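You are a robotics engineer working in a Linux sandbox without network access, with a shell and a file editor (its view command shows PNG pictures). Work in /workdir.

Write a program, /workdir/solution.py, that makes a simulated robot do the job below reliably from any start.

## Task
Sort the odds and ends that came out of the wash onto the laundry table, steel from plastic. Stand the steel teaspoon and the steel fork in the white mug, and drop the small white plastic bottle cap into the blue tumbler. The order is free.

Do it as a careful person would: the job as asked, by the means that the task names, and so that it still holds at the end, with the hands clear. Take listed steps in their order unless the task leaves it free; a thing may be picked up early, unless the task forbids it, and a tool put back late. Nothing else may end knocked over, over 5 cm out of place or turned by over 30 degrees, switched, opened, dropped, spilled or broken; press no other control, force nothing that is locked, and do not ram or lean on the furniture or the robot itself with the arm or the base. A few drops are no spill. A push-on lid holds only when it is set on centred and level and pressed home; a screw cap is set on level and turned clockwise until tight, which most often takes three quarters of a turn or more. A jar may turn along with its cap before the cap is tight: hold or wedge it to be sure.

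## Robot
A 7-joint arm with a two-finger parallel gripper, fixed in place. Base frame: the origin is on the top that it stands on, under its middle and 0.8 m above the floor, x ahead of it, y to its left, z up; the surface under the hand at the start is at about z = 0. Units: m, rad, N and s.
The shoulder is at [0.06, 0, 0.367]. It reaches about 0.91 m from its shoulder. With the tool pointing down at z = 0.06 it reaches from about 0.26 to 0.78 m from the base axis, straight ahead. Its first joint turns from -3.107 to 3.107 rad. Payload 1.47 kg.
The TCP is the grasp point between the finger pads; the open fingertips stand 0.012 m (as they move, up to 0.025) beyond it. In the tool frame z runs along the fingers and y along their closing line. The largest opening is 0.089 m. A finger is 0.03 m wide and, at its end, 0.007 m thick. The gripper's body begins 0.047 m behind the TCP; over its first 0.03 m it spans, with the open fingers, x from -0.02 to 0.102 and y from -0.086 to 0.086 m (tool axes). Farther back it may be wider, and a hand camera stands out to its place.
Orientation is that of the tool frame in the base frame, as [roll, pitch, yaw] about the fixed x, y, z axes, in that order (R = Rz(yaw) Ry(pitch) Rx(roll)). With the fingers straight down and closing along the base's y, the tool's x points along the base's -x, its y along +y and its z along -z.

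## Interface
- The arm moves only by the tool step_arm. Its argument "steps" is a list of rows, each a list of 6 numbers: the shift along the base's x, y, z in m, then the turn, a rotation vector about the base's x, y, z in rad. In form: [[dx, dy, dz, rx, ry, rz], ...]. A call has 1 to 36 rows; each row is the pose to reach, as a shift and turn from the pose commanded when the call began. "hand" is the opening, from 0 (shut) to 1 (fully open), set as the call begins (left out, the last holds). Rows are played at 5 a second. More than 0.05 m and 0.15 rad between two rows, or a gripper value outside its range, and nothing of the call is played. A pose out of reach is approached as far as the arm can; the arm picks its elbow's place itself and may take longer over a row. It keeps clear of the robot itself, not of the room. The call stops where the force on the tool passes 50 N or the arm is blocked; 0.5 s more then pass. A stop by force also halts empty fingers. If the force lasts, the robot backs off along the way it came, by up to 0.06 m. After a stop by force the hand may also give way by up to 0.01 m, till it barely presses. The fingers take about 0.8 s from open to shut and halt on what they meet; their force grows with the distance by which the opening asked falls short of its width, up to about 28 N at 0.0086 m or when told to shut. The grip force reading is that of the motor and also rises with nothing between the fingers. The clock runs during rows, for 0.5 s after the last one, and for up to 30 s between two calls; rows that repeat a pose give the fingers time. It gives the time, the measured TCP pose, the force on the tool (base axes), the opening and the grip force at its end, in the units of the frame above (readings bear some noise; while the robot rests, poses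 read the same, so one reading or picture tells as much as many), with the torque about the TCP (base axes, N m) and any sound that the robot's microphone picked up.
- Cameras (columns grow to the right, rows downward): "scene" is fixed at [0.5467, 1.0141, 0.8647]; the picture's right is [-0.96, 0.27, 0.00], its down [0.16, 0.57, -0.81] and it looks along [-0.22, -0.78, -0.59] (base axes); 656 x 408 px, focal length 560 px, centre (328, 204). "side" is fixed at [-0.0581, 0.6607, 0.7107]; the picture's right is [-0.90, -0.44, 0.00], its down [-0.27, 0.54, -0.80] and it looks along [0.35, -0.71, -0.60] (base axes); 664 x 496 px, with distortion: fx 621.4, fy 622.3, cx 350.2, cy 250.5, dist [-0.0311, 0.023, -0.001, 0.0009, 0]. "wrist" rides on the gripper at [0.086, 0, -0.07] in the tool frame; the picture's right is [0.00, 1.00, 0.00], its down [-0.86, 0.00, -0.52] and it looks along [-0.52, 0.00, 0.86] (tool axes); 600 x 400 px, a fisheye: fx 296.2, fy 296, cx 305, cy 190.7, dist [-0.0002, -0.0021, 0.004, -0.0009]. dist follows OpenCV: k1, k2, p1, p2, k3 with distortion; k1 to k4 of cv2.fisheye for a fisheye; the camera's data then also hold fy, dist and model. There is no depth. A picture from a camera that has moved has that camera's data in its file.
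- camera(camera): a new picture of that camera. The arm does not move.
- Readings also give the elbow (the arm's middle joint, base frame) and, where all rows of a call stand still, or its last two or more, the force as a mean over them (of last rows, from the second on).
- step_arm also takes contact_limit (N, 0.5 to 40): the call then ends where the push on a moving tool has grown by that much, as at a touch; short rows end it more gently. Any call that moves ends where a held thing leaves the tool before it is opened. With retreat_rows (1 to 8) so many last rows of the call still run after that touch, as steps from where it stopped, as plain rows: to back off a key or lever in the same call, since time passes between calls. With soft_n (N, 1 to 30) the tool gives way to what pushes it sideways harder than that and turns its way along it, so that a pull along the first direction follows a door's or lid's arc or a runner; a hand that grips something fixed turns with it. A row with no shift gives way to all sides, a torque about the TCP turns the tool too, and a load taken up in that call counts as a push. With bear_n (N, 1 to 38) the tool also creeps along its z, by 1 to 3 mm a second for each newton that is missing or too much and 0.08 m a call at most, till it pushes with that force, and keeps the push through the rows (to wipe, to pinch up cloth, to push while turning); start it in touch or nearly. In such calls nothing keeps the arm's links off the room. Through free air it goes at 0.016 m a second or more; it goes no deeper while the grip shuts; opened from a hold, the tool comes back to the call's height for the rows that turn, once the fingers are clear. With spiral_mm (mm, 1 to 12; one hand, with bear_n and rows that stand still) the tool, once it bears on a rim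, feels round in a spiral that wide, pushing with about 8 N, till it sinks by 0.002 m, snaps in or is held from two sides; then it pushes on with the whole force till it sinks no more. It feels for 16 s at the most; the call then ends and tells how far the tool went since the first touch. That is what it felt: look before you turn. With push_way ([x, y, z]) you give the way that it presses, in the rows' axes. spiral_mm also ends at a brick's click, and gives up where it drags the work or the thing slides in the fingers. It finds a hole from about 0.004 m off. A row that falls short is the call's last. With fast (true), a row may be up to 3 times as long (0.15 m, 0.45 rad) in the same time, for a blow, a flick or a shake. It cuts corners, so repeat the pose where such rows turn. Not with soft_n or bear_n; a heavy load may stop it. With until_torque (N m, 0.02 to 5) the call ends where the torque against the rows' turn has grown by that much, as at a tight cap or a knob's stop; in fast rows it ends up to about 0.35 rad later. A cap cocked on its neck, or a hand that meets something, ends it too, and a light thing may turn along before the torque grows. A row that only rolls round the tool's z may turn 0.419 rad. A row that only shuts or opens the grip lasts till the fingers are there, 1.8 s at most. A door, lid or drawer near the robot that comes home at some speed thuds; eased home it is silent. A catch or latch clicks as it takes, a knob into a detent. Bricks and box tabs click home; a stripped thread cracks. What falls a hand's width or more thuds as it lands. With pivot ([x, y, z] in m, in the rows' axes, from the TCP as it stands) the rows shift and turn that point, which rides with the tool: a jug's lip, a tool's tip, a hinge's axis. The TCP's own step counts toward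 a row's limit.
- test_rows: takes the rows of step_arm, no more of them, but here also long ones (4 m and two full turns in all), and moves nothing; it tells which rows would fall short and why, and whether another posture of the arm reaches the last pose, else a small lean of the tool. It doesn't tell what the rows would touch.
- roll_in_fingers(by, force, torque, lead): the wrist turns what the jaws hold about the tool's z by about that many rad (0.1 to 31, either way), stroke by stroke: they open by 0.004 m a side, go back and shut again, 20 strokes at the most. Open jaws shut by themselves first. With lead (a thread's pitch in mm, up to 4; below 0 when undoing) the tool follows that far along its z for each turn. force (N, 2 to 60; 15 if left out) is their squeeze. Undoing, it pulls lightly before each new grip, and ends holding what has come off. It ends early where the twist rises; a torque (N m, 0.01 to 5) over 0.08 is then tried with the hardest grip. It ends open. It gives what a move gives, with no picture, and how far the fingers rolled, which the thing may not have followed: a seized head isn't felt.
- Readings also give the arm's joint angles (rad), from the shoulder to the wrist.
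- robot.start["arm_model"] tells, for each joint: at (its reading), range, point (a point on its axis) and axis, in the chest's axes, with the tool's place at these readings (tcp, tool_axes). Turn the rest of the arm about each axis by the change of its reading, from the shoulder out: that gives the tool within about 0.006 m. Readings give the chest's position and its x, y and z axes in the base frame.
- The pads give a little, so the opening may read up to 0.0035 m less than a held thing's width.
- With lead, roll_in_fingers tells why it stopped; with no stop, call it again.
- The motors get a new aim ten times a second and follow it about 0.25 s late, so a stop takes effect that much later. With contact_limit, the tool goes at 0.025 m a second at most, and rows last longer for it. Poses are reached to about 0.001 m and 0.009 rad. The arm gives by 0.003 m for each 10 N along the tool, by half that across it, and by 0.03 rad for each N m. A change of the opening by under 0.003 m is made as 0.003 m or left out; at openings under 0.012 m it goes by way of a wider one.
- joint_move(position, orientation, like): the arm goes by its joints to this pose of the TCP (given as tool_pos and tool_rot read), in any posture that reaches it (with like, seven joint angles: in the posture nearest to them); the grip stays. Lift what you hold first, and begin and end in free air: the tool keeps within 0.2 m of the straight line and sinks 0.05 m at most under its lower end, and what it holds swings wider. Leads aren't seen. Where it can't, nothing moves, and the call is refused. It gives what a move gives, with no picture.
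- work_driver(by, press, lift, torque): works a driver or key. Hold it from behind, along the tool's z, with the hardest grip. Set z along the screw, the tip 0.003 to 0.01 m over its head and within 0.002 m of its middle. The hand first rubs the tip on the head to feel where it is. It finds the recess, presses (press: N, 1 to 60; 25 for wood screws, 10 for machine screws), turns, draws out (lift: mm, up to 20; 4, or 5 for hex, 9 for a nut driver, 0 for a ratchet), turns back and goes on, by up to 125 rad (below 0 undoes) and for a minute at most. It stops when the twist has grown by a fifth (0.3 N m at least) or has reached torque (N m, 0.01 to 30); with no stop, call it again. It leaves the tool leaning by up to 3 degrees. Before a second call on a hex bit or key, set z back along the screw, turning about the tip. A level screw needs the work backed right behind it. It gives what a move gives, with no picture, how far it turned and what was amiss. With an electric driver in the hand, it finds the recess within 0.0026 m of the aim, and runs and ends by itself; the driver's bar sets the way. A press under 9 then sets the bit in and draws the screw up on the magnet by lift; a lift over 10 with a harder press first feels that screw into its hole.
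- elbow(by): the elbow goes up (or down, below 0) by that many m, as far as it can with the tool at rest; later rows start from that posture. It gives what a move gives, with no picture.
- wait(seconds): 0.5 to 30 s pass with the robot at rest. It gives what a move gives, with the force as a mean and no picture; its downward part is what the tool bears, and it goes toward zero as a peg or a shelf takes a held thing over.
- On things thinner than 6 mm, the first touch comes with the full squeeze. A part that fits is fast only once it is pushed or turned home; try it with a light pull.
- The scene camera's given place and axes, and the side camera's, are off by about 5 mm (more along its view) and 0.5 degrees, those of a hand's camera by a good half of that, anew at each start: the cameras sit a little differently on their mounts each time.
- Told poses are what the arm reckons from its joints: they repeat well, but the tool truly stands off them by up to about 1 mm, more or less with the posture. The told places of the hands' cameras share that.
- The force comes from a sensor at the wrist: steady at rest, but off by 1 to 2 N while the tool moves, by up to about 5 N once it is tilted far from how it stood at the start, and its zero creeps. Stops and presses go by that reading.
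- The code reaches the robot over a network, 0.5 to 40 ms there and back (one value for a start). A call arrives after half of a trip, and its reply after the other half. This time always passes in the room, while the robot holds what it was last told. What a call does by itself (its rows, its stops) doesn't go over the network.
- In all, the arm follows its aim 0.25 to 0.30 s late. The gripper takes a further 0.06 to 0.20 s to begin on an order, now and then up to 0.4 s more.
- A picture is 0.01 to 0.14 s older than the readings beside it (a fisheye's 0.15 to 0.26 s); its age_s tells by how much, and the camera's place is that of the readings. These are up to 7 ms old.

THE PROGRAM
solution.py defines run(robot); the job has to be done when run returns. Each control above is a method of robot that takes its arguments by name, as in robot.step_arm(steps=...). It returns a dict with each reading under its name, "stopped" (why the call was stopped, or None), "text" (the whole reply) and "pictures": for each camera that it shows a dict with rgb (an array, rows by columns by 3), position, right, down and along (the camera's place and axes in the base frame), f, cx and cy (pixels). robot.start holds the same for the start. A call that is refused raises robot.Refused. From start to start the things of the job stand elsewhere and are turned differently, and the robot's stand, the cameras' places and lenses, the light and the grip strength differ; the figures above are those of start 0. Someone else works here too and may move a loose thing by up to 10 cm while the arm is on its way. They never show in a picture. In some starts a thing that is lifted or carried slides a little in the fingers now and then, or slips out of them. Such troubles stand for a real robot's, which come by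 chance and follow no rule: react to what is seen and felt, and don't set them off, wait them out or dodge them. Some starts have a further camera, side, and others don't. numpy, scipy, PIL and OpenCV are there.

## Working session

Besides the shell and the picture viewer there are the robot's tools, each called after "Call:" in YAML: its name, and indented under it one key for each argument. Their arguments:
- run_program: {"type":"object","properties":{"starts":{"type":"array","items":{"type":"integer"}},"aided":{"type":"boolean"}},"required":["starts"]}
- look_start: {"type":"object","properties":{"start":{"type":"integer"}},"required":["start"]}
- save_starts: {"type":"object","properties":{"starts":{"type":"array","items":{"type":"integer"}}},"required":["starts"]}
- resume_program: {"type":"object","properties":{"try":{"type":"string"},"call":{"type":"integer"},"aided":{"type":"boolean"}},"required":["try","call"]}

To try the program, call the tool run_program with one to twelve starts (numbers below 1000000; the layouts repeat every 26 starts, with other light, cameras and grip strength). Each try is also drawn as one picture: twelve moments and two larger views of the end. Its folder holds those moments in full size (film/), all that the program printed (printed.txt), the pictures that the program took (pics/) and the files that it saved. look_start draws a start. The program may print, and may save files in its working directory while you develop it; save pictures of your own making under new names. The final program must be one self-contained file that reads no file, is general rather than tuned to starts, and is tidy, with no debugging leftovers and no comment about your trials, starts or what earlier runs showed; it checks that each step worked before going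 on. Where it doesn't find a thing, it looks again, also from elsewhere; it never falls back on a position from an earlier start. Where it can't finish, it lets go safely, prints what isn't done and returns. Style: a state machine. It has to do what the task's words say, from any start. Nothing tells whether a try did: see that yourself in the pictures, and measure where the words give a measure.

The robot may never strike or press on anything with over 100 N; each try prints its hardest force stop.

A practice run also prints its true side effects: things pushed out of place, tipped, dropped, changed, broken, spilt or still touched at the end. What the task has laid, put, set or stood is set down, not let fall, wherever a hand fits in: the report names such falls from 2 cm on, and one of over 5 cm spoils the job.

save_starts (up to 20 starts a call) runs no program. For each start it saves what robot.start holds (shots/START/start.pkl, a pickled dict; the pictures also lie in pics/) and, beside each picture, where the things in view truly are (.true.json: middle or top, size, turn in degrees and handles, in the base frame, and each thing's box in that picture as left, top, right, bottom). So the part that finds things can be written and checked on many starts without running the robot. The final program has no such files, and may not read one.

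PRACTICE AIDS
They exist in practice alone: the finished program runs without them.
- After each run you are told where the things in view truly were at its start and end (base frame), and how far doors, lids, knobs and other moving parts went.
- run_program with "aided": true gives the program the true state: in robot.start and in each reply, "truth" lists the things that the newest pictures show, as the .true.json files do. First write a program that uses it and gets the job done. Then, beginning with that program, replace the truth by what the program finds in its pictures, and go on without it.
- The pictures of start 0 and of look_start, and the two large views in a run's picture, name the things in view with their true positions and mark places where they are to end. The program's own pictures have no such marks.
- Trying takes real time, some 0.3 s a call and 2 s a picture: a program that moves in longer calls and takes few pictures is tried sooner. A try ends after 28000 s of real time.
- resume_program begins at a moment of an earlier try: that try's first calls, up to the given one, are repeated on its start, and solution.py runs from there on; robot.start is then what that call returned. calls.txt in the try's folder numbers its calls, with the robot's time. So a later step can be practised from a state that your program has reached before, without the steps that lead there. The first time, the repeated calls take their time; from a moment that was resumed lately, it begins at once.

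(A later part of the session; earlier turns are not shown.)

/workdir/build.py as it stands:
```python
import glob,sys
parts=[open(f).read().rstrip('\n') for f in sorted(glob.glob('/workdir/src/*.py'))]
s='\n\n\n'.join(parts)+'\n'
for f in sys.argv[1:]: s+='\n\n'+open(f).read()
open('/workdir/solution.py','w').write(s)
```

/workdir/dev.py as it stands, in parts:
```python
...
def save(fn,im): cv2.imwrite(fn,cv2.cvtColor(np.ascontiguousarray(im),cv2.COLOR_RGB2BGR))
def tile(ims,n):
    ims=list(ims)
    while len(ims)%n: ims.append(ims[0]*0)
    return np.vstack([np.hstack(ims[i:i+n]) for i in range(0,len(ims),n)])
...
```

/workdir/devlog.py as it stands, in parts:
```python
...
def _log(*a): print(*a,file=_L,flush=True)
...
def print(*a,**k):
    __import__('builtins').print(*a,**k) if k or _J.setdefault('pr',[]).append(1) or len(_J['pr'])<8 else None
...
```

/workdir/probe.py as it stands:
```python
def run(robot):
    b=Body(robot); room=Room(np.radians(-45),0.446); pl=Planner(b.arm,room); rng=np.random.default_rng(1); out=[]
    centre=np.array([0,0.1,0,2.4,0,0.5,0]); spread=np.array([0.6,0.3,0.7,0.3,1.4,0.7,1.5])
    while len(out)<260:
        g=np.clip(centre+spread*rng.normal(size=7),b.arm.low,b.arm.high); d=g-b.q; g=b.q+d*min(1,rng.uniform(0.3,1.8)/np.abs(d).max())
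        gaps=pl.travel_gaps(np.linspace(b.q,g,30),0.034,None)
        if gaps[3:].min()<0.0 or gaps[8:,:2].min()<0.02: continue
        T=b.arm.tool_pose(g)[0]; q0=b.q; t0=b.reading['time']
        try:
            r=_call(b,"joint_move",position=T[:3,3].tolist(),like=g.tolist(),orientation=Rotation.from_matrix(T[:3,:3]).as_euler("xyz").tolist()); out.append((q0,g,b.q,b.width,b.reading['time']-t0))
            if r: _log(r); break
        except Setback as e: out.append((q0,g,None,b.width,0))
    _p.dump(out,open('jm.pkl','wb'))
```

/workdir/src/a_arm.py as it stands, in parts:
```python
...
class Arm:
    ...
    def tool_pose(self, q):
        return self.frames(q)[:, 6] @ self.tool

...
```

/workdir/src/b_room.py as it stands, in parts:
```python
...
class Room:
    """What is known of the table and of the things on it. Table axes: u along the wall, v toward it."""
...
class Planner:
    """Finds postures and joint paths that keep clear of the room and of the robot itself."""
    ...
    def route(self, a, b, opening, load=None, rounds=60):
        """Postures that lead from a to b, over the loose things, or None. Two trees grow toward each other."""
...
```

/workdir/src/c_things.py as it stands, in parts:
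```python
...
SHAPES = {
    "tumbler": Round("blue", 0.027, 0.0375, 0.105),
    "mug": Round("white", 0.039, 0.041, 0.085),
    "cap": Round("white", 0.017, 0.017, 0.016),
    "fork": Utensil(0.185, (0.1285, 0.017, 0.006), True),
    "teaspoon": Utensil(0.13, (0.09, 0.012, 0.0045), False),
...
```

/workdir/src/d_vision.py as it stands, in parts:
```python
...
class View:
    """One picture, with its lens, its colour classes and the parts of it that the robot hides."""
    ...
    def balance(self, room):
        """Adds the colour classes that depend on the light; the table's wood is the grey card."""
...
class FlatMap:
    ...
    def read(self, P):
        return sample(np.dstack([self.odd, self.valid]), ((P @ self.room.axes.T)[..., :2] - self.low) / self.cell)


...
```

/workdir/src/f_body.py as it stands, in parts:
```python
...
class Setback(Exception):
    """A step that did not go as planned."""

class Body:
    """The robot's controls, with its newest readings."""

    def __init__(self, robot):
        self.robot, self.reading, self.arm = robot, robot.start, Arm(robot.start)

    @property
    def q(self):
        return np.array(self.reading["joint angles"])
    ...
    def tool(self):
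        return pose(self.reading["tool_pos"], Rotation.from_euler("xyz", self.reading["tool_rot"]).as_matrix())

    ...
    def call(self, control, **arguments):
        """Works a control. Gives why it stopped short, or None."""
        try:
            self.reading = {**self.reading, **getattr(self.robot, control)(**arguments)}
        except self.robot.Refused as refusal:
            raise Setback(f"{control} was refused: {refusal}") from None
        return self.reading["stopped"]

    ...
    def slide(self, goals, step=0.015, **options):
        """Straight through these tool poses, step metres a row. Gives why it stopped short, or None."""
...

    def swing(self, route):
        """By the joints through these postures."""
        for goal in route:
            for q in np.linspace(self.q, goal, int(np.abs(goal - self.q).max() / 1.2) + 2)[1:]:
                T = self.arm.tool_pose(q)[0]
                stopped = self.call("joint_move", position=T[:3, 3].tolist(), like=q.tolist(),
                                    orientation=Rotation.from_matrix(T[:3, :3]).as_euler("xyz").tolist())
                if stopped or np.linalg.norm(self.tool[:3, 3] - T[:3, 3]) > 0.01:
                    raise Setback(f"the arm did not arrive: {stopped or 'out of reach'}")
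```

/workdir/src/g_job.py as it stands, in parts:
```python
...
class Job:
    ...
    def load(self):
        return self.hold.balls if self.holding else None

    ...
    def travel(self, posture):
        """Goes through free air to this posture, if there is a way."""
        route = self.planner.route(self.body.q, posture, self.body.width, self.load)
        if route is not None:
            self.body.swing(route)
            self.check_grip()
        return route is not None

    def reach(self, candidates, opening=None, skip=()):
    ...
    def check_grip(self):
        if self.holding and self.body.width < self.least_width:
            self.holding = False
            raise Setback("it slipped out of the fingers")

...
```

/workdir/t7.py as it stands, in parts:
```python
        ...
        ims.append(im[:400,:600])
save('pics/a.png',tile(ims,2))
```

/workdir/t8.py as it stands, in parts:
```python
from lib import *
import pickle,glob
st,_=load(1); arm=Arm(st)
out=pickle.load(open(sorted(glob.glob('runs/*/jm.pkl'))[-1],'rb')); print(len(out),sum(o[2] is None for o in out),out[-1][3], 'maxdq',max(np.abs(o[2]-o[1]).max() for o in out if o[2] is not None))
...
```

```bash
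cd /workdir; python - <<'E'
s=open('t8.py').read(); s=s[:s.index("import pickle\nd=")]
s+='''
n=0
for o,r,f in zip(out,y,F):
    a,g=o[0],o[1]; lo,hi=sorted((a[5],g[5]))
    if lo<0.1 and hi>-0.17:
        n+=1
        q=np.linspace(a,g,41); k=np.abs(q[:,5]+0.05).argmin(); T=arm.tool_pose(q)
        if r or n%2: print('REF' if r else 'ok ',a.round(1),(g-a).round(1),'t %.1f'%o[4],'rot %.2f'%f['rot'],'x',T[k,2,:3].round(1))
print(n)
'''
open('t8.py','w').write(s)
E
OMP_NUM_THREADS=1 python t8.py | sort | cut -c1-130
```

```text
260 18 0.034 maxdq 0.30395263418351715
77
REF [ 0.1  0.1  0.7  2.5 -0.2  0.  -0. ] [-0.   0.1 -0.3 -0.1 -0.8 -0.4  0.8] t 0.0 rot 0.38 x [ 0.6  0.1 -0.8]
REF [ 0.1  0.6  0.3  2.   1.1  1.4 -0.7] [ 0.2 -0.3 -0.1 -0.2 -0.3 -1.7 -0.4] t 0.0 rot 2.21 x [ 0.9  0.  -0.5]
REF [ 0.2 -0.1  0.6  2.4  0.6  0.8 -1.2] [ 0.5 -0.   0.1  0.4 -1.2 -1.1  0.6] t 0.0 rot 1.19 x [ 0.2  0.5 -0.9]
REF [ 0.2 -0.2  0.2  2.2  0.   0.7 -2.1] [ 0.6  0.2 -0.4  0.5 -1.6 -1.   0. ] t 0.0 rot 1.81 x [-0.6 -0.1 -0.8]
REF [ 0.3  0.   0.2  2.5  1.6 -0.   0.2] [-0.   0.1 -0.1 -0.  -0.6  0.3 -0.8] t 0.0 rot 1.25 x [-0.1 -0.5 -0.8]
REF [ 0.3  0.1  0.1  2.5  1.2 -0.   0.2] [ 0.8 -0.  -0.9 -0.1  1.6  0.9  1.3] t 0.0 rot 2.91 x [ 0.1 -0.5 -0.9]
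REF [ 0.3  0.1  0.1  2.5  1.2 -0.   0.2] [-0.2 -0.2  0.4 -0.  -1.3  0.5 -0. ] t 0.0 rot 1.60 x [ 0.1 -0.5 -0.9]
REF [ 0.3 -0.2  0.   2.4  0.9  0.  -0.2] [ 0.2  0.1 -0.4 -0.1 -0.9 -0.2 -0.8] t 0.0 rot 1.60 x [ 0.8  0.  -0.5]
REF [ 0.7  0.5 -0.4  2.2 -0.  -0.3  0.5] [-0.1 -0.3 -0.1  0.4 -0.7  0.2 -0.9] t 0.0 rot 1.32 x [ 0.1  0.4 -0.9]
REF [-0.   0.1 -0.   2.5 -1.2  0.4  0.5] [ 0.1  0.2  0.4 -0.1  0.  -0.3  1.3] t 0.0 rot 1.09 x [ 0.3 -0.3 -0.9]
REF [-0.   0.1 -0.   2.5 -1.2  0.4  0.5] [ 0.4 -0.1 -0.1 -0.2  0.7 -1.6 -0.6] t 0.0 rot 1.91 x [ 0.5  0.4 -0.8]
REF [-0.7  0.4  1.1  2.3  1.8 -0.6 -1.8] [ 0.2 -0.2 -0.2  0.1 -0.6  0.5 -0.1] t 0.0 rot 0.88 x [ 0.5  0.2 -0.8]
REF [-0.7  0.4  1.1  2.3  1.8 -0.6 -1.8] [ 0.4 -0.2 -0.3 -0.  -0.6  0.4  0.2] t 0.0 rot 0.68 x [ 0.6  0.2 -0.8]
REF [-0.7  0.4  1.1  2.3  1.8 -0.6 -1.8] [ 0.4 -0.5  0.5 -0.1 -1.2  0.7  0.7] t 0.0 rot 1.69 x [ 0.7  0.2 -0.6]
REF [-0.7  0.4  1.1  2.3  1.8 -0.6 -1.8] [ 0.6 -0.4 -0.5  0.4 -1.6  0.5  1.1] t 0.0 rot 0.92 x [ 0.4  0.2 -0.9]
REF [-0.7  0.4  1.1  2.3  1.8 -0.6 -1.8] [ 0.9 -0.3 -0.7  0.1 -1.3  0.5  0.4] t 0.0 rot 1.35 x [ 0.4  0.5 -0.8]
REF [-0.8  0.4  1.1  2.4  2.  -0.8 -2.2] [ 0.4 -0.7 -0.6  0.4 -1.3  1.4  0.8] t 0.0 rot 0.88 x [ 0.4  0.2 -0.9]
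REF [-0.9  0.4  1.2  2.4  2.3 -0.9 -2.6] [ 0.6 -0.  -0.5 -0.2 -0.5  0.9  0.9] t 0.0 rot 0.89 x [ 0.6 -0.2 -0.8]
ok  [ 0.   0.1  0.5  2.5 -1.   0.1 -1.2] [-0.1 -0.1 -0.2 -0.1  0.3  0.2  0.9] t 2.3 rot 1.51 x [-0.3  0.4 -0.8]
ok  [ 0.   0.1  0.6  2.  -0.7  0.7 -1.6] [-0.3 -0.1 -0.3  0.7  0.6 -0.6  0.2] t 1.5 rot 1.20 x [-0.   0.3 -0.9]
ok  [ 0.   0.1  0.6  2.8 -0.9 -0.2 -1.9] [-0.  -0.  -0.1 -0.2 -0.3  0.3  0.5] t 1.3 rot 0.45 x [-0.4  0.2 -0.9]
ok  [ 0.   0.1  0.8  2.3 -1.6  0.  -0.9] [-0.1 -0.1 -0.   0.1  0.2  0.5  1.2] t 2.2 rot 1.56 x [-0.5  0.5 -0.7]
ok  [ 0.1  0.   0.4  2.4 -0.5  0.   0.5] [-0.3 -0.  -0.4  0.2 -0.6  0.2  0.3] t 2.1 rot 0.64 x [ 0.6 -0.  -0.8]
ok  [ 0.1  0.1  0.1  2.1 -1.4 -0.   0.3] [-0.1  0.1  0.5  0.4  1.6  0.  -0.6] t 2.5 rot 0.95 x [ 0.4  0.7 -0.6]
ok  [ 0.3  0.   0.2  2.5  1.6 -0.   0.2] [-0.1  0.   0.   0.  -0.3  0.  -0. ] t 1.9 rot 0.33 x [-0.1 -0.5 -0.8]
ok  [ 0.3  0.1  0.3  2.4  0.4  0.4 -0. ] [-0.1  0.2 -0.  -0.1  0.5 -0.5 -0. ] t 1.3 rot 0.68 x [ 0.4 -0.4 -0.8]
ok  [ 0.3  0.2  0.2  2.4 -0.3  0.2 -1.1] [-0.1 -0.1 -0.2  0.  -0.3 -0.1  0.9] t 1.7 rot 0.83 x [ 0.3  0.4 -0.9]
ok  [ 0.3  0.3  0.4  2.3  0.5 -0.  -0. ] [ 0.2 -0.4  0.1  0.4 -0.   0.3  1.1] t 2.5 rot 0.86 x [ 0.4 -0.3 -0.8]
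ok  [ 0.3 -0.2  0.1  2.4  0.8  0.6 -0.2] [ 0.   0.4  0.9 -0.1  0.5 -0.6 -1. ] t 2.5 rot 1.00 x [ 0.5 -0.4 -0.7]
ok  [ 0.4  0.  -0.1  2.5 -0.4  0.1  0.8] [-0.5  0.   0.1  0.1 -0.8  0.4 -0.3] t 2.2 rot 1.04 x [ 0.5 -0.2 -0.8]
ok  [ 0.6  0.   0.5  2.6  1.7  0.2 -0.4] [-0.4  0.  -0.3 -0.  -0.2 -0.3  0.7] t 1.6 rot 1.15 x [-0.1 -0.5 -0.8]
ok  [ 0.6  0.2 -0.2  2.5  0.4  0.2 -0.9] [-0.6 -0.1  1.  -0.  -0.6 -0.6  0.8] t 2.8 rot 0.68 x [ 0.5  0.2 -0.8]
ok  [ 0.6  0.3 -0.1  2.2 -0.1  0.1  0.1] [-0.1 -0.  -0.   0.1  0.   0.4 -0.3] t 1.1 rot 0.45 x [ 0.5  0.  -0.8]
ok  [ 0.6 -0.  -0.2  2.6  0.3  0.4 -0.7] [-0.1  0.2  0.7 -0.2 -0.4 -0.4 -0.9] t 2.0 rot 1.88 x [-0.   0.6 -0.8]
ok  [ 0.7  0.1  0.7  2.6 -0.2 -0.5  1.4] [-1.   0.3  0.1 -0.5  0.2  0.8  0.4] t 2.7 rot 1.51 x [-0.1 -0.6 -0.8]
ok  [ 0.7  0.5 -0.4  2.2 -0.  -0.3  0.5] [ 0.3 -0.1  0.4  0.   0.6  0.2  0.5] t 2.2 rot 0.78 x [ 0.1 -0.6 -0.8]
ok  [ 0.7 -0.1  0.3  2.7  0.8 -0.  -1.8] [-0.1  0.  -0.  -0.  -0.2  0.   0.5] t 1.3 rot 0.46 x [ 0.3  0.5 -0.8]
ok  [ 0.8 -0.1 -0.5  2.4  0.2 -0.1  0.9] [-0.   0.1  0.1  0.1 -0.7  0.1  0.7] t 1.6 rot 0.31 x [ 0.3 -0.6 -0.7]
ok  [ 1.   0.3 -0.2  2.3 -0.4 -0.1  1. ] [-0.5 -0.   0.2 -0.   0.4  0.3 -1.2] t 2.1 rot 0.64 x [ 0.5 -0.2 -0.9]
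ok  [-0.   0.   0.7  2.4  0.2  0.3 -0.4] [ 0.8 -0.4 -0.4  0.  -0.4 -0.8 -1.2] t 2.7 rot 2.26 x [ 0.4  0.7 -0.6]
ok  [-0.  -0.   0.1  2.6  0.   0.1 -0.6] [ 0.2 -0.   0.1 -0.2 -0.4  0.2  0.7] t 1.5 rot 0.11 x [ 0.4  0.2 -0.9]
ok  [-0.1  0.   0.2  2.4  0.1  0.8  0.6] [-0.1  0.1  1.  -0.2  0.5 -1.1  1.5] t 3.2 rot 1.57 x [-0.5 -0.5 -0.6]
ok  [-0.1  0.1  0.7  2.5 -0.3  0.1  0. ] [ 0.8  0.4 -1.2 -0.3  0.1 -0.4  0.5] t 2.2 rot 0.92 x [ 0.5 -0.1 -0.9]
ok  [-0.1  0.2  0.2  2.4 -1.2  0.2 -0.2] [ 0.4  0.1  1.1 -0.1 -0.2 -0.1  1.2] t 2.6 rot 1.06 x [ 0.7  0.1 -0.7]
ok  [-0.1 -0.   1.1  2.2 -0.9 -0.   1.2] [-0.1  0.  -0.1  0.   0.2  0.2 -0.5] t 2.0 rot 0.36 x [ 0.8 -0.3 -0.6]
ok  [-0.2  0.2  0.2  2.4 -1.8 -0.   0.6] [ 0.2  0.  -0.1 -0.1 -0.2  0.1 -0.3] t 1.9 rot 0.65 x [ 0.2  0.4 -0.9]
ok  [-0.2  0.3  0.3  2.2 -1.3 -1.  -1.1] [ 0.7 -0.   0.5  0.4 -0.   1.  -0.1] t 2.6 rot 1.23 x [-0.3  0.4 -0.9]
ok  [0.5 0.4 1.1 2.3 0.1 0.  0.3] [-0.4 -0.6 -0.6  0.4  0.1  0.3  0. ] t 2.1 rot 1.07 x [ 0.3 -0.6 -0.8]
```

```bash
cd /workdir
python - <<'E'
p='/workdir/src/f_body.py'; s=open(p).read()
s=s[:s.index("    def swing(")]+'''    def swing(self, goal, longest=1.2):
        """By the joints straight to this posture, in pieces; a piece that is refused is tried in shorter ones."""
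        for q in np.linspace(self.q, goal, int(np.abs(goal - self.q).max() / longest) + 2)[1:]:
            T = self.arm.tool_pose(q)[0]
            try:
                stopped = self.call("joint_move", position=T[:3, 3].tolist(), like=q.tolist(),
                                    orientation=Rotation.from_matrix(T[:3, :3]).as_euler("xyz").tolist())
            except Refusal:
                stopped = self.swing(q, longest / 3) if longest > 0.2 else self.slide([T])
            if stopped or np.linalg.norm(self.tool[:3, 3] - T[:3, 3]) > 0.01:
                raise Setback(f"the arm did not arrive: {stopped or 'out of reach'}")
'''
s=s.replace('''class Body:''','''class Refusal(Setback):
    """A call that the robot did not carry out."""


class Body:''').replace('raise Setback(f"{control} was refused','raise Refusal(f"{control} was refused')
open(p,'w').write(s)
p='/workdir/src/g_job.py'; s=open(p).read()
s=s.replace('''        if route is not None:
            self.body.swing(route)
            self.check_grip()
        return route is not None
''','''        if route is None:
            return False
        for waypoint in route:
            self.body.swing(waypoint)
            self.check_grip()
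        return True
''')
open(p,'w').write(s)
import pickle,numpy as np
out=pickle.load(open('/workdir/runs/014_start1/jm.pkl','rb'))
open('/workdir/probe.py','w').write('CASES='+repr([(o[0].round(3).tolist(),o[1].round(3).tolist()) for o in out if o[2] is None])+'''
def run(robot):
    b=Body(robot); room=Room(np.radians(-45),0.446); pl=Planner(b.arm,room)
    for a,g in np.array(CASES):
        for w in pl.route(b.q,a,0.034): b.swing(w)
        _log('CASE'); b.swing(g); _log('END',np.abs(b.q-g).max().round(2))
''')
E
python build.py devlog.py probe.py
```

```text
(no output)
```

Call:
resume_program:
  try: "009_start1"
  call: 18

```text
start 1: the program ran to its end; ended at 175 s after 122 calls; force stops 0; side effects: red bottle cap is still touched; picture: runs/015_start1/film.png
truly, at the start (base frame, m): teaspoon middle [0.388, -0.06, 0.002], turned 69.0 degrees; mug top [0.54, -0.022, 0.004], turned 68.0 degrees; fork middle [0.2, 0.122, 0.002], turned 127.0 degrees; bottle cap middle [0.21, -0.025, 0.008], turned -139.0 degrees; plastic tumbler middle [0.305, 0.137, 0.053], turned -89.0 degrees; pillowcase middle [0.524, 0.399, 0.009], its own corners [[0.508, 0.184, 0.009], [0.722, 0.393, 0.015], [0.545, 0.593, 0.009], [0.331, 0.385, 0.011]], 100% lying open
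truly, at the end (base frame, m): teaspoon middle [0.388, -0.06, 0.002], turned 69.0 degrees; mug top [0.54, -0.022, 0.004], turned 68.0 degrees; fork middle [0.2, 0.122, 0.002], turned 127.0 degrees; bottle cap middle [0.47, 0.37, 0.262], turned -86.0 degrees; plastic tumbler middle [0.305, 0.137, 0.053], turned -89.0 degrees; pillowcase middle [0.524, 0.399, 0.009], its own corners [[0.508, 0.184, 0.009], [0.722, 0.393, 0.015], [0.545, 0.593, 0.009], [0.331, 0.385, 0.011]], 100% lying open; iron dial middle [0.732, 0.597, 0.065], turned to 0.0 degrees (shut 0.0, open 140.0); dry iron middle [0.739, 0.59, 0.073], turned 45.0 degrees
truly, parts that move: peg jaw turns from 0 (shut) to 18 (open) degrees: -0 at the start, -0 to -0 on the way, -0 at the end; peg jaw turns from 0 (shut) to 18 (open) degrees: -0 at the start, -0 to -0 on the way, -0 at the end; peg jaw turns from 0 (shut) to 18 (open) degrees: -0 at the start, -0 to -0 on the way, -0 at the end; peg jaw turns from 0 (shut) to 18 (open) degrees: -0 at the start, -0 to -0 on the way, -0 at the end; peg jaw turns from 0 (shut) to 18 (open) degrees: -0 at the start, -0 to -0 on the way, -0 at the end; peg jaw turns from 0 (shut) to 18 (open) degrees: -0 at the start, -0 to -0 on the way, -0 at the end; peg jaw turns from 0 (shut) to 18 (open) degrees: -0 at the start, -0 to -0 on the way, -0 at the end; iron dial turns from 0 (shut) to 140 (open) degrees: 0 at the start, 0 to 0 on the way, 0 at the end
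```

```bash
cd /workdir; awk '/CASE/{printf "\nCASE "} /REFUSED/{printf "R"} /joint_move  cl/{printf "j"} /step_arm/{printf "S"} /END/{printf " %s | ",$2}' $(ls -d runs/* | tail -1)/log.txt; echo; grep -A2 -B1 step_arm $(ls -d runs/* | tail -1)/log.txt | head -20 | cut -c1-200
```

```text
j
CASE Rjjj 0.06 | Rjj
CASE Rjjj 0.03 | jRjj
CASE jj 0.21 | Rjjj
CASE Rjj 0.07 | Rjj
CASE Rjjj 0.44 | jRjjj
CASE jj 0.16 | jj
CASE Rjj 0.09 | jj
CASE jj 0.06 | jj
CASE Rjjjj 0.32 | jRjjj
CASE Rjjj 0.03 | Rjjj
CASE jRjjj 0.39 | RjjjRjjjj
CASE Rjjj 0.04 | jjj
CASE jj 0.03 | Rjjj
CASE Rjjj 0.1 | RjjRjjj
CASE Rjj 0.01 | j
CASE jj 0.03 | jj
CASE Rjjj 0.04 | jjj
CASE j 0.03 | 
```

```bash
cd /workdir; python build.py devlog.py; cat > sh.sh <<'E'
#!/bin/bash
# short view of a log: sh.sh RUN [all]
f=$(ls -d /workdir/runs/$1* | tail -1)/log.txt
if [ "$2" = all ]; then grep -v 'camera wrist' $f | cut -c1-${3:-210}; else grep -E 'SETBACK|MOVED|HOLD|NOTE|stopped|blocked|leant|left' $f | cut -c1-${3:-210}; fi
E
chmod +x sh.sh
```

```text
(no output)
```

Call:
run_program:
  starts: [1]
  aided: true

```text
start 1: the program ran to its end; ended at 194 s after 123 calls; force stops 0; side effects: none; picture: runs/016_start1/film.png
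truly, at the start (base frame, m): teaspoon middle [0.388, -0.06, 0.002], turned 69.0 degrees; mug top [0.54, -0.022, 0.004], turned 68.0 degrees; fork middle [0.2, 0.122, 0.002], turned 127.0 degrees; bottle cap middle [0.21, -0.025, 0.008], turned -139.0 degrees; plastic tumbler middle [0.305, 0.137, 0.053], turned -89.0 degrees; pillowcase middle [0.524, 0.399, 0.009], its own corners [[0.508, 0.184, 0.009], [0.722, 0.393, 0.015], [0.545, 0.593, 0.009], [0.331, 0.385, 0.011]], 100% lying open
truly, at the end (base frame, m): teaspoon middle [0.552, -0.044, 0.065], turned 113.0 degrees; mug top [0.54, -0.022, 0.004], turned 68.0 degrees; fork middle [0.553, -0.04, 0.092], turned 136.0 degrees; bottle cap middle [0.303, 0.14, 0.012], turned -86.0 degrees; plastic tumbler middle [0.305, 0.137, 0.053], turned -89.0 degrees; enamel mug middle [0.545, -0.008, 0.043], turned 68.0 degrees
truly, parts that move: peg jaw turns from 0 (shut) to 18 (open) degrees: -0 at the start, -0 to -0 on the way, -0 at the end; peg jaw turns from 0 (shut) to 18 (open) degrees: -0 at the start, -0 to -0 on the way, -0 at the end; peg jaw turns from 0 (shut) to 18 (open) degrees: -0 at the start, -0 to -0 on the way, -0 at the end; peg jaw turns from 0 (shut) to 18 (open) degrees: -0 at the start, -0 to -0 on the way, -0 at the end; peg jaw turns from 0 (shut) to 18 (open) degrees: -0 at the start, -0 to -0 on the way, -0 at the end; peg jaw turns from 0 (shut) to 18 (open) degrees: -0 at the start, -0 to -0 on the way, -0 at the end; peg jaw turns from 0 (shut) to 18 (open) degrees: -0 at the start, -0 to -0 on the way, -0 at the end; peg jaw turns from 0 (shut) to 18 (open) degrees: -0 at the start, -0 to -0 on the way, -0 at the end
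cap, grasp: the jaws shut to 0.0279 m, not to 0.0340 m
teaspoon, grasp: the jaws shut to 0.0000 m, not to 0.0110 m
```

```bash
cd /workdir; ./sh.sh 016 all | tail -n +23 | sed 's/ cl= / /; s/joint_move/jm/; s/step_arm/sa/' | cut -c1-190
```

```text
SETBACK the jaws shut to 0.0279 m, not to 0.0340 m
STATE recover cap
  17 sa 0.6067415730337079 t=32.8 p=[ 0.2167 -0.0248  0.0319] f=[0.1 0.4 0.1] m=[-0.05 -0.01  0.01] w=0.0541 g=0.1   
  18 sa  t=35.3 p=[ 0.2164 -0.0247  0.1442] f=[0.  0.2 0.1] m=[-0.03  0.01 -0.01] w=0.0541 g=0.0   
STATE choose cap
STATE inspect cap
   REFUSED jm q [-0.918  0.515  1.107  2.564  2.527 -0.901 -2.649] -> [-0.6896  0.4526  0.9227  2.6441  2.5795 -0.922  -2.3619] [ 0.1676 -0.0392  0.1514]
   REFUSED jm q [-0.918  0.515  1.107  2.564  2.527 -0.901 -2.649] -> [-0.6896  0.4526  0.9227  2.6441  2.5795 -0.922  -2.3619] [ 0.1676 -0.0392  0.1514]
  19 jm  t=36.6 p=[ 0.1989 -0.0293  0.1454] f=[0.  0.4 0.2] m=[-0.05 -0.03  0.  ] w=0.0541 g=0.1 dq=0.02  
  20 jm  t=37.4 p=[ 0.1823 -0.0342  0.1474] f=[0.3 0.3 0.1] m=[-0.05  0.02 -0.01] w=0.0541 g=0.1 dq=0.04  
   REFUSED jm q [-0.798  0.496  1.021  2.623  2.538 -0.927 -2.424] -> [-0.6896  0.4526  0.9227  2.6441  2.5795 -0.922  -2.3619] [ 0.1676 -0.0392  0.1514]
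  21 sa  t=38.5 p=[ 0.1709 -0.0382  0.1512] f=[ 0.3  0.6 -0.2] m=[-0.08  0.03  0.01] w=0.0541 g=0.0    out of reach, approached as far as the arm can: row 3 (row 3: the arm would meet the ro
  22 jm  t=40.4 p=[ 0.1847 -0.0318  0.1542] f=[0.  0.1 0.3] m=[-0.02 -0.03 -0.03] w=0.0541 g=0.1 dq=0.01  
  23 jm  t=42.2 p=[0.2081 0.0263 0.1608] f=[ 0.   0.  -0.2] m=[-0.04 -0.01 -0.01] w=0.0541 g=0.1 dq=0.09  
   OBS tumbler s=0.71 e=5.0 d=1.3 | *mug s=0.84 e=4.2 d=3.5 ears10 | *teaspoon s=0.92 e=4.2 d=0.6 dy=-1 | *fork s=0.90 e=3.8 d=0.9 dy=-0 | *cap s=0.97 e=2.8 d=1.4 0.9s
STATE approach cap
  26 sa 0.6067415730337079 t=44.8 p=[0.2081 0.0262 0.1608] f=[ 0.  -0.1  0.1] m=[-0.01 -0.02 -0.01] w=0.0541 g=0.3   
  27 jm  t=46.9 p=[ 0.1986 -0.0756  0.1447] f=[-0.2  0.4  0.1] m=[-0.06 -0.04  0.01] w=0.0541 g=0.1 dq=0.01  
   OBS tumbler s=0.71 e=5.0 d=1.3 | mug s=0.84 e=4.2 d=3.5 ears10 | teaspoon s=0.92 e=4.2 d=0.6 dy=-1 | fork s=0.90 e=3.8 d=0.9 dy=-0 | *cap s=0.98 e=2.6 d=0.8 0.8s
STATE grasp cap
  30 sa  cl=5.0 t=53.8 p=[ 0.1983 -0.075   0.0374] f=[0.1 0.3 0.2] m=[-0.04 -0.01  0.  ] w=0.0541 g=0.0   
  31 sa  cl=2.0 t=55.3 p=[ 0.1983 -0.0748  0.0312] f=[0.  0.2 0.3] m=[-0.02 -0.02  0.  ] w=0.0541 g=0.1   
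  32 sa 0.31460674157303375 t=57.2 p=[ 0.1984 -0.0748  0.0311] f=[-0.1  0.3  0.4] m=[-0.04 -0.03  0.  ] w=0.034 g=16.8   
  33 sa  t=59.7 p=[ 0.1982 -0.0753  0.1447] f=[ 0.2  0.3 -0.1] m=[-0.06  0.03 -0.02] w=0.034 g=17.0    inhand off=[ 0.5652  0.4024 -0.8162]
STATE aim cap
  34 jm  t=61.3 p=[0.2787 0.1852 0.2259] f=[ 0.4 -0.2  0.1] m=[ 0.01  0.07 -0.02] w=0.034 g=16.9 dq=0.03   inhand off=[-0.1322 -0.3975 -1.1003]
   OBS *tumbler s=0.88 e=2.5 d=1.3 | mug s=0.84 e=4.2 d=3.5 ears10 | teaspoon s=0.92 e=4.2 d=0.6 dy=-1 | *fork s=0.87 e=3.9 d=0.5 dy=-0 0.8s
STATE deliver cap
  37 jm  t=64.5 p=[0.3032 0.1394 0.1809] f=[-0.1  0.   0.3] m=[-0.01 -0.01  0.  ] w=0.034 g=16.9 dq=0.01   inhand off=[-0.0308  0.45   -0.3595]
  38 sa  cl=5.0 t=66.1 p=[0.3037 0.1387 0.1567] f=[0.2 0.4 0. ] m=[-0.08  0.04 -0.02] w=0.034 g=16.8    inhand off=[ 0.0866 -0.08   -0.5143]
  39 sa  cl=2.0 t=68.2 p=[0.3041 0.1404 0.1469] f=[0.2 0.5 0. ] m=[-0.09  0.04 -0.02] w=0.034 g=16.3    inhand off=[-0.0139  0.3559 -0.3551]
  40 sa 0.6067415730337079 t=69.4 p=[0.3041 0.1404 0.1469] f=[0.1 0.4 0.2] m=[-0.07  0.02 -0.02] w=0.0544 g=0.1    inhand off=[-29.3486   1.2302 106.7043] heard: thud
  42 sa  t=71.5 p=[0.3035 0.1387 0.1806] f=[0.  0.6 0.3] m=[-0.09  0.01 -0.01] w=0.0544 g=0.0   
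STATE verify cap
  43 jm  t=72.7 p=[0.277  0.1844 0.2559] f=[-0.1  0.5 -0.2] m=[-0.1   0.   -0.02] w=0.0544 g=0.0 dq=0.01  
   OBS *tumbler s=0.67 e=2.8 d=1.5 | mug s=0.84 e=4.2 d=3.5 ears10 | teaspoon s=0.92 e=4.2 d=0.6 dy=-1 | *fork s=0.90 e=5.0 d=0.5 dy=-1 0.6s
STATE choose cap
STATE inspect teaspoon
  46 jm  t=76.0 p=[ 0.387  -0.0065  0.1548] f=[-0.2  0.2  0. ] m=[-0.05 -0.03  0.  ] w=0.0544 g=0.1 dq=0.05  
   OBS tumbler s=0.67 e=2.8 d=1.5 | *mug s=0.75 e=3.0 d=0.7 ears7 | *teaspoon s=0.92 e=2.7 d=0.1 dy=-0 | *fork s=0.90 e=5.0 d=0.5 dy=-1 0.7s
STATE approach teaspoon
  49 sa 0.33707865168539325 t=78.9 p=[ 0.3873 -0.0068  0.1554] f=[-0.1  0.3  0. ] m=[-0.06 -0.01  0.  ] w=0.0303 g=0.0   
  50 jm  t=81.5 p=[0.5666 0.1346 0.2096] f=[0.3 0.2 0.5] m=[-0.04  0.07  0.02] w=0.0303 g=0.0 dq=0.04  
  51 jm  t=83.1 p=[0.54   0.0112 0.1973] f=[-0.1  0.5  0.1] m=[-0.08  0.01 -0.03] w=0.0303 g=0.0 dq=0.03  
  52 jm  t=84.9 p=[ 0.3709 -0.1042  0.1438] f=[0.1 0.5 0.1] m=[-0.07  0.02  0.01] w=0.0303 g=0.1 dq=0.11  
   OBS tumbler s=0.67 e=2.8 d=1.5 | mug s=0.75 e=3.0 d=0.7 ears7 | *teaspoon s=0.90 e=2.4 d=6.1 dy=0 | fork s=0.90 e=5.0 d=0.5 dy=-1 0.8s
   HOLD pitch 0B w=0.0110 shift=False spine=[-0.018  0.     0.023  0.112  0.     0.023]
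STATE grasp teaspoon
  55 sa  cl=5.0 t=92.0 p=[ 0.3706 -0.1041  0.0313] f=[0.  0.6 0.2] m=[-0.1   0.01  0.  ] w=0.0303 g=0.0   
  56 sa  cl=2.0 t=93.9 p=[ 0.3711 -0.1037  0.0251] f=[0.  0.4 0.6] m=[-0.06 -0.01  0.01] w=0.0303 g=0.1  stopped in row 7: the force on the tool changed by as much as was asked; the commande
  57 sa  t=94.6 p=[ 0.3712 -0.1037  0.0259] f=[0.2 0.4 0.3] m=[-0.06  0.03  0.01] w=0.0303 g=0.0   
  58 sa 0.0 t=95.7 p=[ 0.3716 -0.1038  0.0272] f=[-0.2  0.8  3.7] m=[-0.1   0.03  0.  ] w=0.0 g=22.4   
SETBACK the jaws shut to 0.0000 m, not to 0.0110 m
STATE recover teaspoon
   MOVED teaspoon [0.388, -0.06, 0.002] -> [0.378, -0.056, 0.002] 68.0 0
  59 sa 0.33707865168539325 t=96.9 p=[ 0.3722 -0.104   0.027 ] f=[0.7 0.3 3.2] m=[-0.06  0.06 -0.01] w=0.0299 g=0.0   
  60 sa  t=99.6 p=[ 0.3704 -0.103   0.1427] f=[-0.1  0.8 -0.2] m=[-0.11  0.    0.  ] w=0.0299 g=0.1   
STATE choose teaspoon
STATE inspect teaspoon
  61 jm  t=100.9 p=[ 0.3821 -0.0773  0.1638] f=[0.7 0.6 0.1] m=[-0.07  0.08  0.02] w=0.0299 g=0.0 dq=0.01  
   OBS tumbler s=0.67 e=2.8 d=1.5 | *mug s=0.75 e=3.0 d=0.7 ears7 | *teaspoon s=0.93 e=2.8 d=3.8 dy=-0 | *fork s=0.88 e=6.4 d=3.2 dy=-0 0.8s
STATE approach teaspoon
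  64 sa 0.33707865168539325 t=103.5 p=[ 0.382  -0.0772  0.1639] f=[0.1 0.6 0.2] m=[-0.08  0.01  0.01] w=0.0299 g=0.2   
  65 jm  t=105.1 p=[ 0.3602 -0.1032  0.1438] f=[-0.1  0.4  0.2] m=[-0.05  0.    0.01] w=0.0299 g=0.1 dq=0.01  
   OBS tumbler s=0.67 e=2.8 d=1.5 | mug s=0.75 e=3.0 d=0.7 ears7 | *teaspoon s=0.88 e=2.9 d=6.0 dy=-0 | fork s=0.88 e=6.4 d=3.2 dy=-0 0.8s
   HOLD pitch 0B w=0.0110 shift=False spine=[-0.018  0.     0.023  0.112  0.     0.023]
STATE grasp teaspoon
  68 sa  cl=5.0 t=112.2 p=[ 0.361  -0.1031  0.031 ] f=[0.1 0.6 0.4] m=[-0.09  0.01  0.01] w=0.0299 g=0.0   
  69 sa  cl=2.0 t=114.0 p=[ 0.3607 -0.1033  0.0251] f=[-0.1  0.6  0.5] m=[-0.11  0.01  0.  ] w=0.0299 g=0.1  stopped in row 7: the force on the tool changed by as much as was asked; the comm
  70 sa  t=114.7 p=[ 0.3605 -0.1036  0.0255] f=[0.3 0.4 0.4] m=[-0.07  0.03  0.01] w=0.0299 g=0.1   
  71 sa 0.0 t=116.0 p=[ 0.3603 -0.1036  0.0254] f=[0.2 0.7 0.4] m=[-0.1   0.03  0.01] w=0.0099 g=27.8   
  72 sa  t=118.8 p=[ 0.3603 -0.1037  0.1448] f=[-0.1  0.5 -0.2] m=[-0.08  0.    0.  ] w=0.0099 g=27.9    inhand off=[ 3.7366  0.3895 -0.4517]
STATE aim teaspoon
  73 jm  t=121.0 p=[ 0.4701 -0.0101  0.2094] f=[ 0.   0.5 -0.1] m=[-0.09  0.04 -0.02] w=0.0099 g=27.9 dq=0.03   inhand off=[ 3.1826 -0.2206 -0.4121]
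   OBS *tumbler s=0.67 e=2.8 d=1.5 | *mug s=0.76 e=3.5 d=3.3 ears5 | *fork s=0.88 e=6.4 d=3.2 dy=-0 0.4s
STATE deliver teaspoon
  76 jm  t=124.1 p=[0.466  0.0521 0.2144] f=[ 0.4  0.5 -0.2] m=[-0.09  0.07 -0.02] w=0.0099 g=27.7 dq=0.02   inhand off=[ 3.3578 -0.0313 -0.5046]
  77 jm  t=125.5 p=[ 0.5123 -0.0065  0.2256] f=[-0.1  0.4 -0.5] m=[-0.12 -0.03 -0.03] w=0.0099 g=27.7 dq=0.01   inhand off=[ 4.234  -0.0603 -0.2038]
  78 jm  t=126.6 p=[ 0.5385 -0.022   0.234 ] f=[-0.2  0.5 -0.3] m=[-0.07 -0.02 -0.02] w=0.0099 g=27.8 dq=0.03   inhand off=[ 3.8663 -0.0528 -0.5534]
  79 sa  cl=5.0 t=131.4 p=[ 0.5368 -0.0155  0.1326] f=[0.  0.  0.2] m=[ 0.   -0.01 -0.02] w=0.0099 g=27.7    inhand off=[ 4.3408 -0.4828  0.0517]
  80 sa  cl=2.0 t=133.8 p=[ 0.5366 -0.0152  0.1224] f=[-0.2  0.1  0.9] m=[-0.01 -0.01  0.  ] w=0.0099 g=28.1  stopped in row 9: the force on the tool changed by as much as was asked; the com
  81 sa 0.33707865168539325 t=135.0 p=[ 0.5366 -0.0152  0.1224] f=[-0.2  0.2  0.5] m=[ 0.01  0.   -0.01] w=0.0299 g=0.0    inhand off=[ 5.1527  0.3183 17.4905]
  83 sa  t=138.5 p=[ 0.5377 -0.0219  0.2339] f=[-0.4  0.2  0.2] m=[-0.03 -0.03  0.04] w=0.0299 g=0.0   
STATE verify teaspoon
   REFUSED jm q [ 0.466  0.503  0.     2.11  -1.307  1.52  -0.517] -> [ 0.0714 -0.1786 -0.0582  2.6099 -0.2148  0.3894 -0.3541] [0.492  0.0023 0.2456]
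  84 jm  t=139.8 p=[ 0.475  -0.0295  0.1879] f=[-0.1  0.3  0. ] m=[-0.07 -0.01 -0.02] w=0.0299 g=0.0 dq=0.05  
  85 jm  t=140.9 p=[0.4626 0.0014 0.189 ] f=[0.1 0.5 0.2] m=[-0.07  0.02 -0.02] w=0.0299 g=0.0 dq=0.05  
  86 jm  t=142.1 p=[0.4917 0.0024 0.2464] f=[0.2 0.4 0. ] m=[-0.06  0.04  0.  ] w=0.0299 g=0.0 dq=0.02  
   OBS *tumbler s=0.67 e=2.8 d=1.5 | *mug s=0.57 e=3.0 d=3.3 ears2 | fork s=0.88 e=6.4 d=3.2 dy=-0 0.4s
STATE choose teaspoon
STATE inspect fork
  89 jm  t=145.8 p=[0.3886 0.0743 0.1893] f=[0.3 0.3 0.3] m=[-0.05  0.05  0.01] w=0.0299 g=0.0 dq=0.02  
  90 jm  t=147.9 p=[0.2561 0.12   0.1548] f=[0.1 0.3 0.2] m=[-0.02  0.    0.01] w=0.0299 g=0.1 dq=0.07  
   OBS tumbler s=0.67 e=2.8 d=1.5 | mug s=0.57 e=3.0 d=3.3 ears2 | *fork s=0.88 e=2.7 d=2.2 dy=-0 0.5s
STATE approach fork
  93 sa 0.33707865168539325 t=150.1 p=[0.2565 0.1199 0.1549] f=[0.  0.3 0.1] m=[-0.02 -0.02  0.01] w=0.0299 g=0.0   
  94 jm  t=152.4 p=[0.2827 0.0584 0.1588] f=[0.2 0.7 0.1] m=[-0.07  0.04  0.06] w=0.0299 g=0.0 dq=0.02  
  95 jm  t=154.2 p=[0.285  0.0101 0.1472] f=[ 0.1  0.9 -0.1] m=[-0.09  0.03  0.07] w=0.0299 g=0.0 dq=0.06  
   OBS *tumbler s=0.45 e=2.2 d=2.3 | mug s=0.57 e=3.0 d=3.3 ears2 | *fork s=0.88 e=2.7 d=2.2 dy=-0 0.5s
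   HOLD pitch 30B w=0.0160 shift=False spine=[-0.0244  0.      0.0173  0.1358 -0.      0.1098]
STATE grasp fork
  98 sa  cl=5.0 t=161.5 p=[0.2505 0.0578 0.0351] f=[0.  0.5 0.1] m=[-0.05  0.    0.04] w=0.0299 g=0.2   
  99 sa  cl=2.0 t=163.2 p=[0.2505 0.0578 0.0293] f=[0.1 0.6 0.6] m=[-0.07  0.03  0.05] w=0.0299 g=0.0  stopped in row 6: the force on the tool changed by as much as was asked; the commanded 
  100 sa  t=163.9 p=[0.2502 0.0579 0.0302] f=[0.4 0.3 0.3] m=[-0.03  0.04  0.06] w=0.0299 g=0.0   
  101 sa 0.0 t=165.0 p=[0.2502 0.0579 0.03  ] f=[0.4 0.2 0. ] m=[-0.02  0.04  0.04] w=0.0139 g=27.6   
  102 sa  t=167.7 p=[0.2857 0.0099 0.147 ] f=[ 0.2  0.3 -0.2] m=[-0.05 -0.01  0.04] w=0.0139 g=28.1    inhand off=[ 1.2234 -1.6473  1.3302]
STATE aim fork
  103 jm  t=169.5 p=[0.3392 0.0907 0.203 ] f=[0.2 0.4 0.2] m=[-0.07 -0.01  0.02] w=0.0139 g=28.0 dq=0.05   inhand off=[ 0.8419 -1.2274  1.1327]
  104 jm  t=171.0 p=[0.4147 0.068  0.2281] f=[ 0.   0.2 -0.1] m=[-0.06  0.02  0.01] w=0.0139 g=27.6 dq=0.02   inhand off=[ 0.7055 -1.1379  1.057 ]
  105 jm  t=172.6 p=[0.4581 0.0255 0.2232] f=[ 0.   0.3 -0.1] m=[-0.08  0.03  0.  ] w=0.0139 g=27.8 dq=0.02   inhand off=[ 0.8451 -0.9742  1.5475]
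  106 jm  t=174.1 p=[ 0.4922 -0.0063  0.2163] f=[-0.2  0.5 -0.1] m=[-0.09  0.04  0.  ] w=0.0139 g=27.8 dq=0.01   inhand off=[ 0.9637 -0.7058  1.532 ]
   OBS *tumbler s=0.45 e=2.2 d=2.3 | *mug s=0.65 e=2.7 d=3.2 ears2 0.1s
STATE deliver fork
  109 jm  t=177.3 p=[ 0.5478 -0.0037  0.289 ] f=[-0.1  0.2 -0.3] m=[-0.07  0.02 -0.01] w=0.0139 g=27.7 dq=0.02   inhand off=[ 1.603  -0.5113  2.2234]
  110 jm  t=178.2 p=[ 0.558  -0.0198  0.309 ] f=[ 0.1  0.2 -0.4] m=[-0.06  0.02 -0.02] w=0.0139 g=28.1 dq=0.02   inhand off=[ 1.397  -0.1981  2.2178]
  111 jm  t=179.0 p=[ 0.5412 -0.0271  0.295 ] f=[-0.1  0.4  0. ] m=[-0.06  0.03 -0.03] w=0.0139 g=27.6 dq=0.04   inhand off=[ 1.5396 -0.867   1.6761]
   MOVED teaspoon [0.545, -0.045, 0.064] -> [0.55, -0.044, 0.065] 112.0 67
  112 sa  cl=5.0 t=183.9 p=[ 0.5373 -0.0231  0.193 ] f=[0.1 0.1 0. ] m=[-0.02  0.06 -0.01] w=0.0139 g=27.7    inhand off=[ 1.9747 -0.2427  1.1423]
  113 sa  cl=2.0 t=186.2 p=[ 0.5363 -0.0218  0.1809] f=[-0.1  0.3  1.2] m=[-0.03  0.08 -0.04] w=0.0139 g=27.4    inhand off=[ 2.0829 -0.9891  0.8223]
  114 sa 0.33707865168539325 t=187.3 p=[ 0.5363 -0.0219  0.1808] f=[0.2 0.3 0.3] m=[-0.06  0.06 -0.05] w=0.0299 g=0.1    inhand off=[-3.9076 -0.8089 12.3419]
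  116 sa  t=191.1 p=[ 0.5415 -0.0262  0.2946] f=[-0.1  0.3  0.1] m=[-0.06  0.02 -0.03] w=0.0299 g=0.0   
STATE verify fork
  117 jm  t=193.3 p=[0.4916 0.0022 0.2459] f=[0.  0.3 0.1] m=[-0.07  0.02  0.01] w=0.0299 g=0.1 dq=0.00  
   OBS *tumbler s=0.45 e=2.2 d=2.3 | *mug s=0.51 e=3.0 d=3.0 ears2 0.1s
STATE choose fork
STATE finish fork
```

```bash
cd /workdir
cat >> lib.py <<'E'
import pickle
def look(fn):
    d=pickle.load(open(fn,'rb')); r=d['room']; room=Room(r['angle'],r['wall']); room.tray=r['tray']; room.standing=r['standing']
    room.things={n:replace(SHAPES[n],**{k:v for k,v in t.items() if hasattr(SHAPES[n],k)}) for n,t in r['things'].items()}
    return View(d['picture'],d['balls']).balance(room),room,d
def looks(run): return sorted(_g.glob(f'/workdir/runs/{run}*/look_*.pkl'))
E
cat > t9.py <<'E'
from lib import *
import sys
ims=[]
for fn in looks(sys.argv[1]):
    if fn[-7:-4] in sys.argv[2:]:
        v,room,d=look(fn); im=v.rgb.copy()[:400,:600].copy(); cv2.putText(im,fn[-7:-4]+' '+str(d['state'])+' '+str(d['name']),(5,20),0,0.6,(255,255,0),2); ims.append(im)
save('pics/a.png',tile(ims,3 if len(ims)>4 else 2))
E
python t9.py 016 045 054 088 097 108 119
```

```text
(no output)
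```

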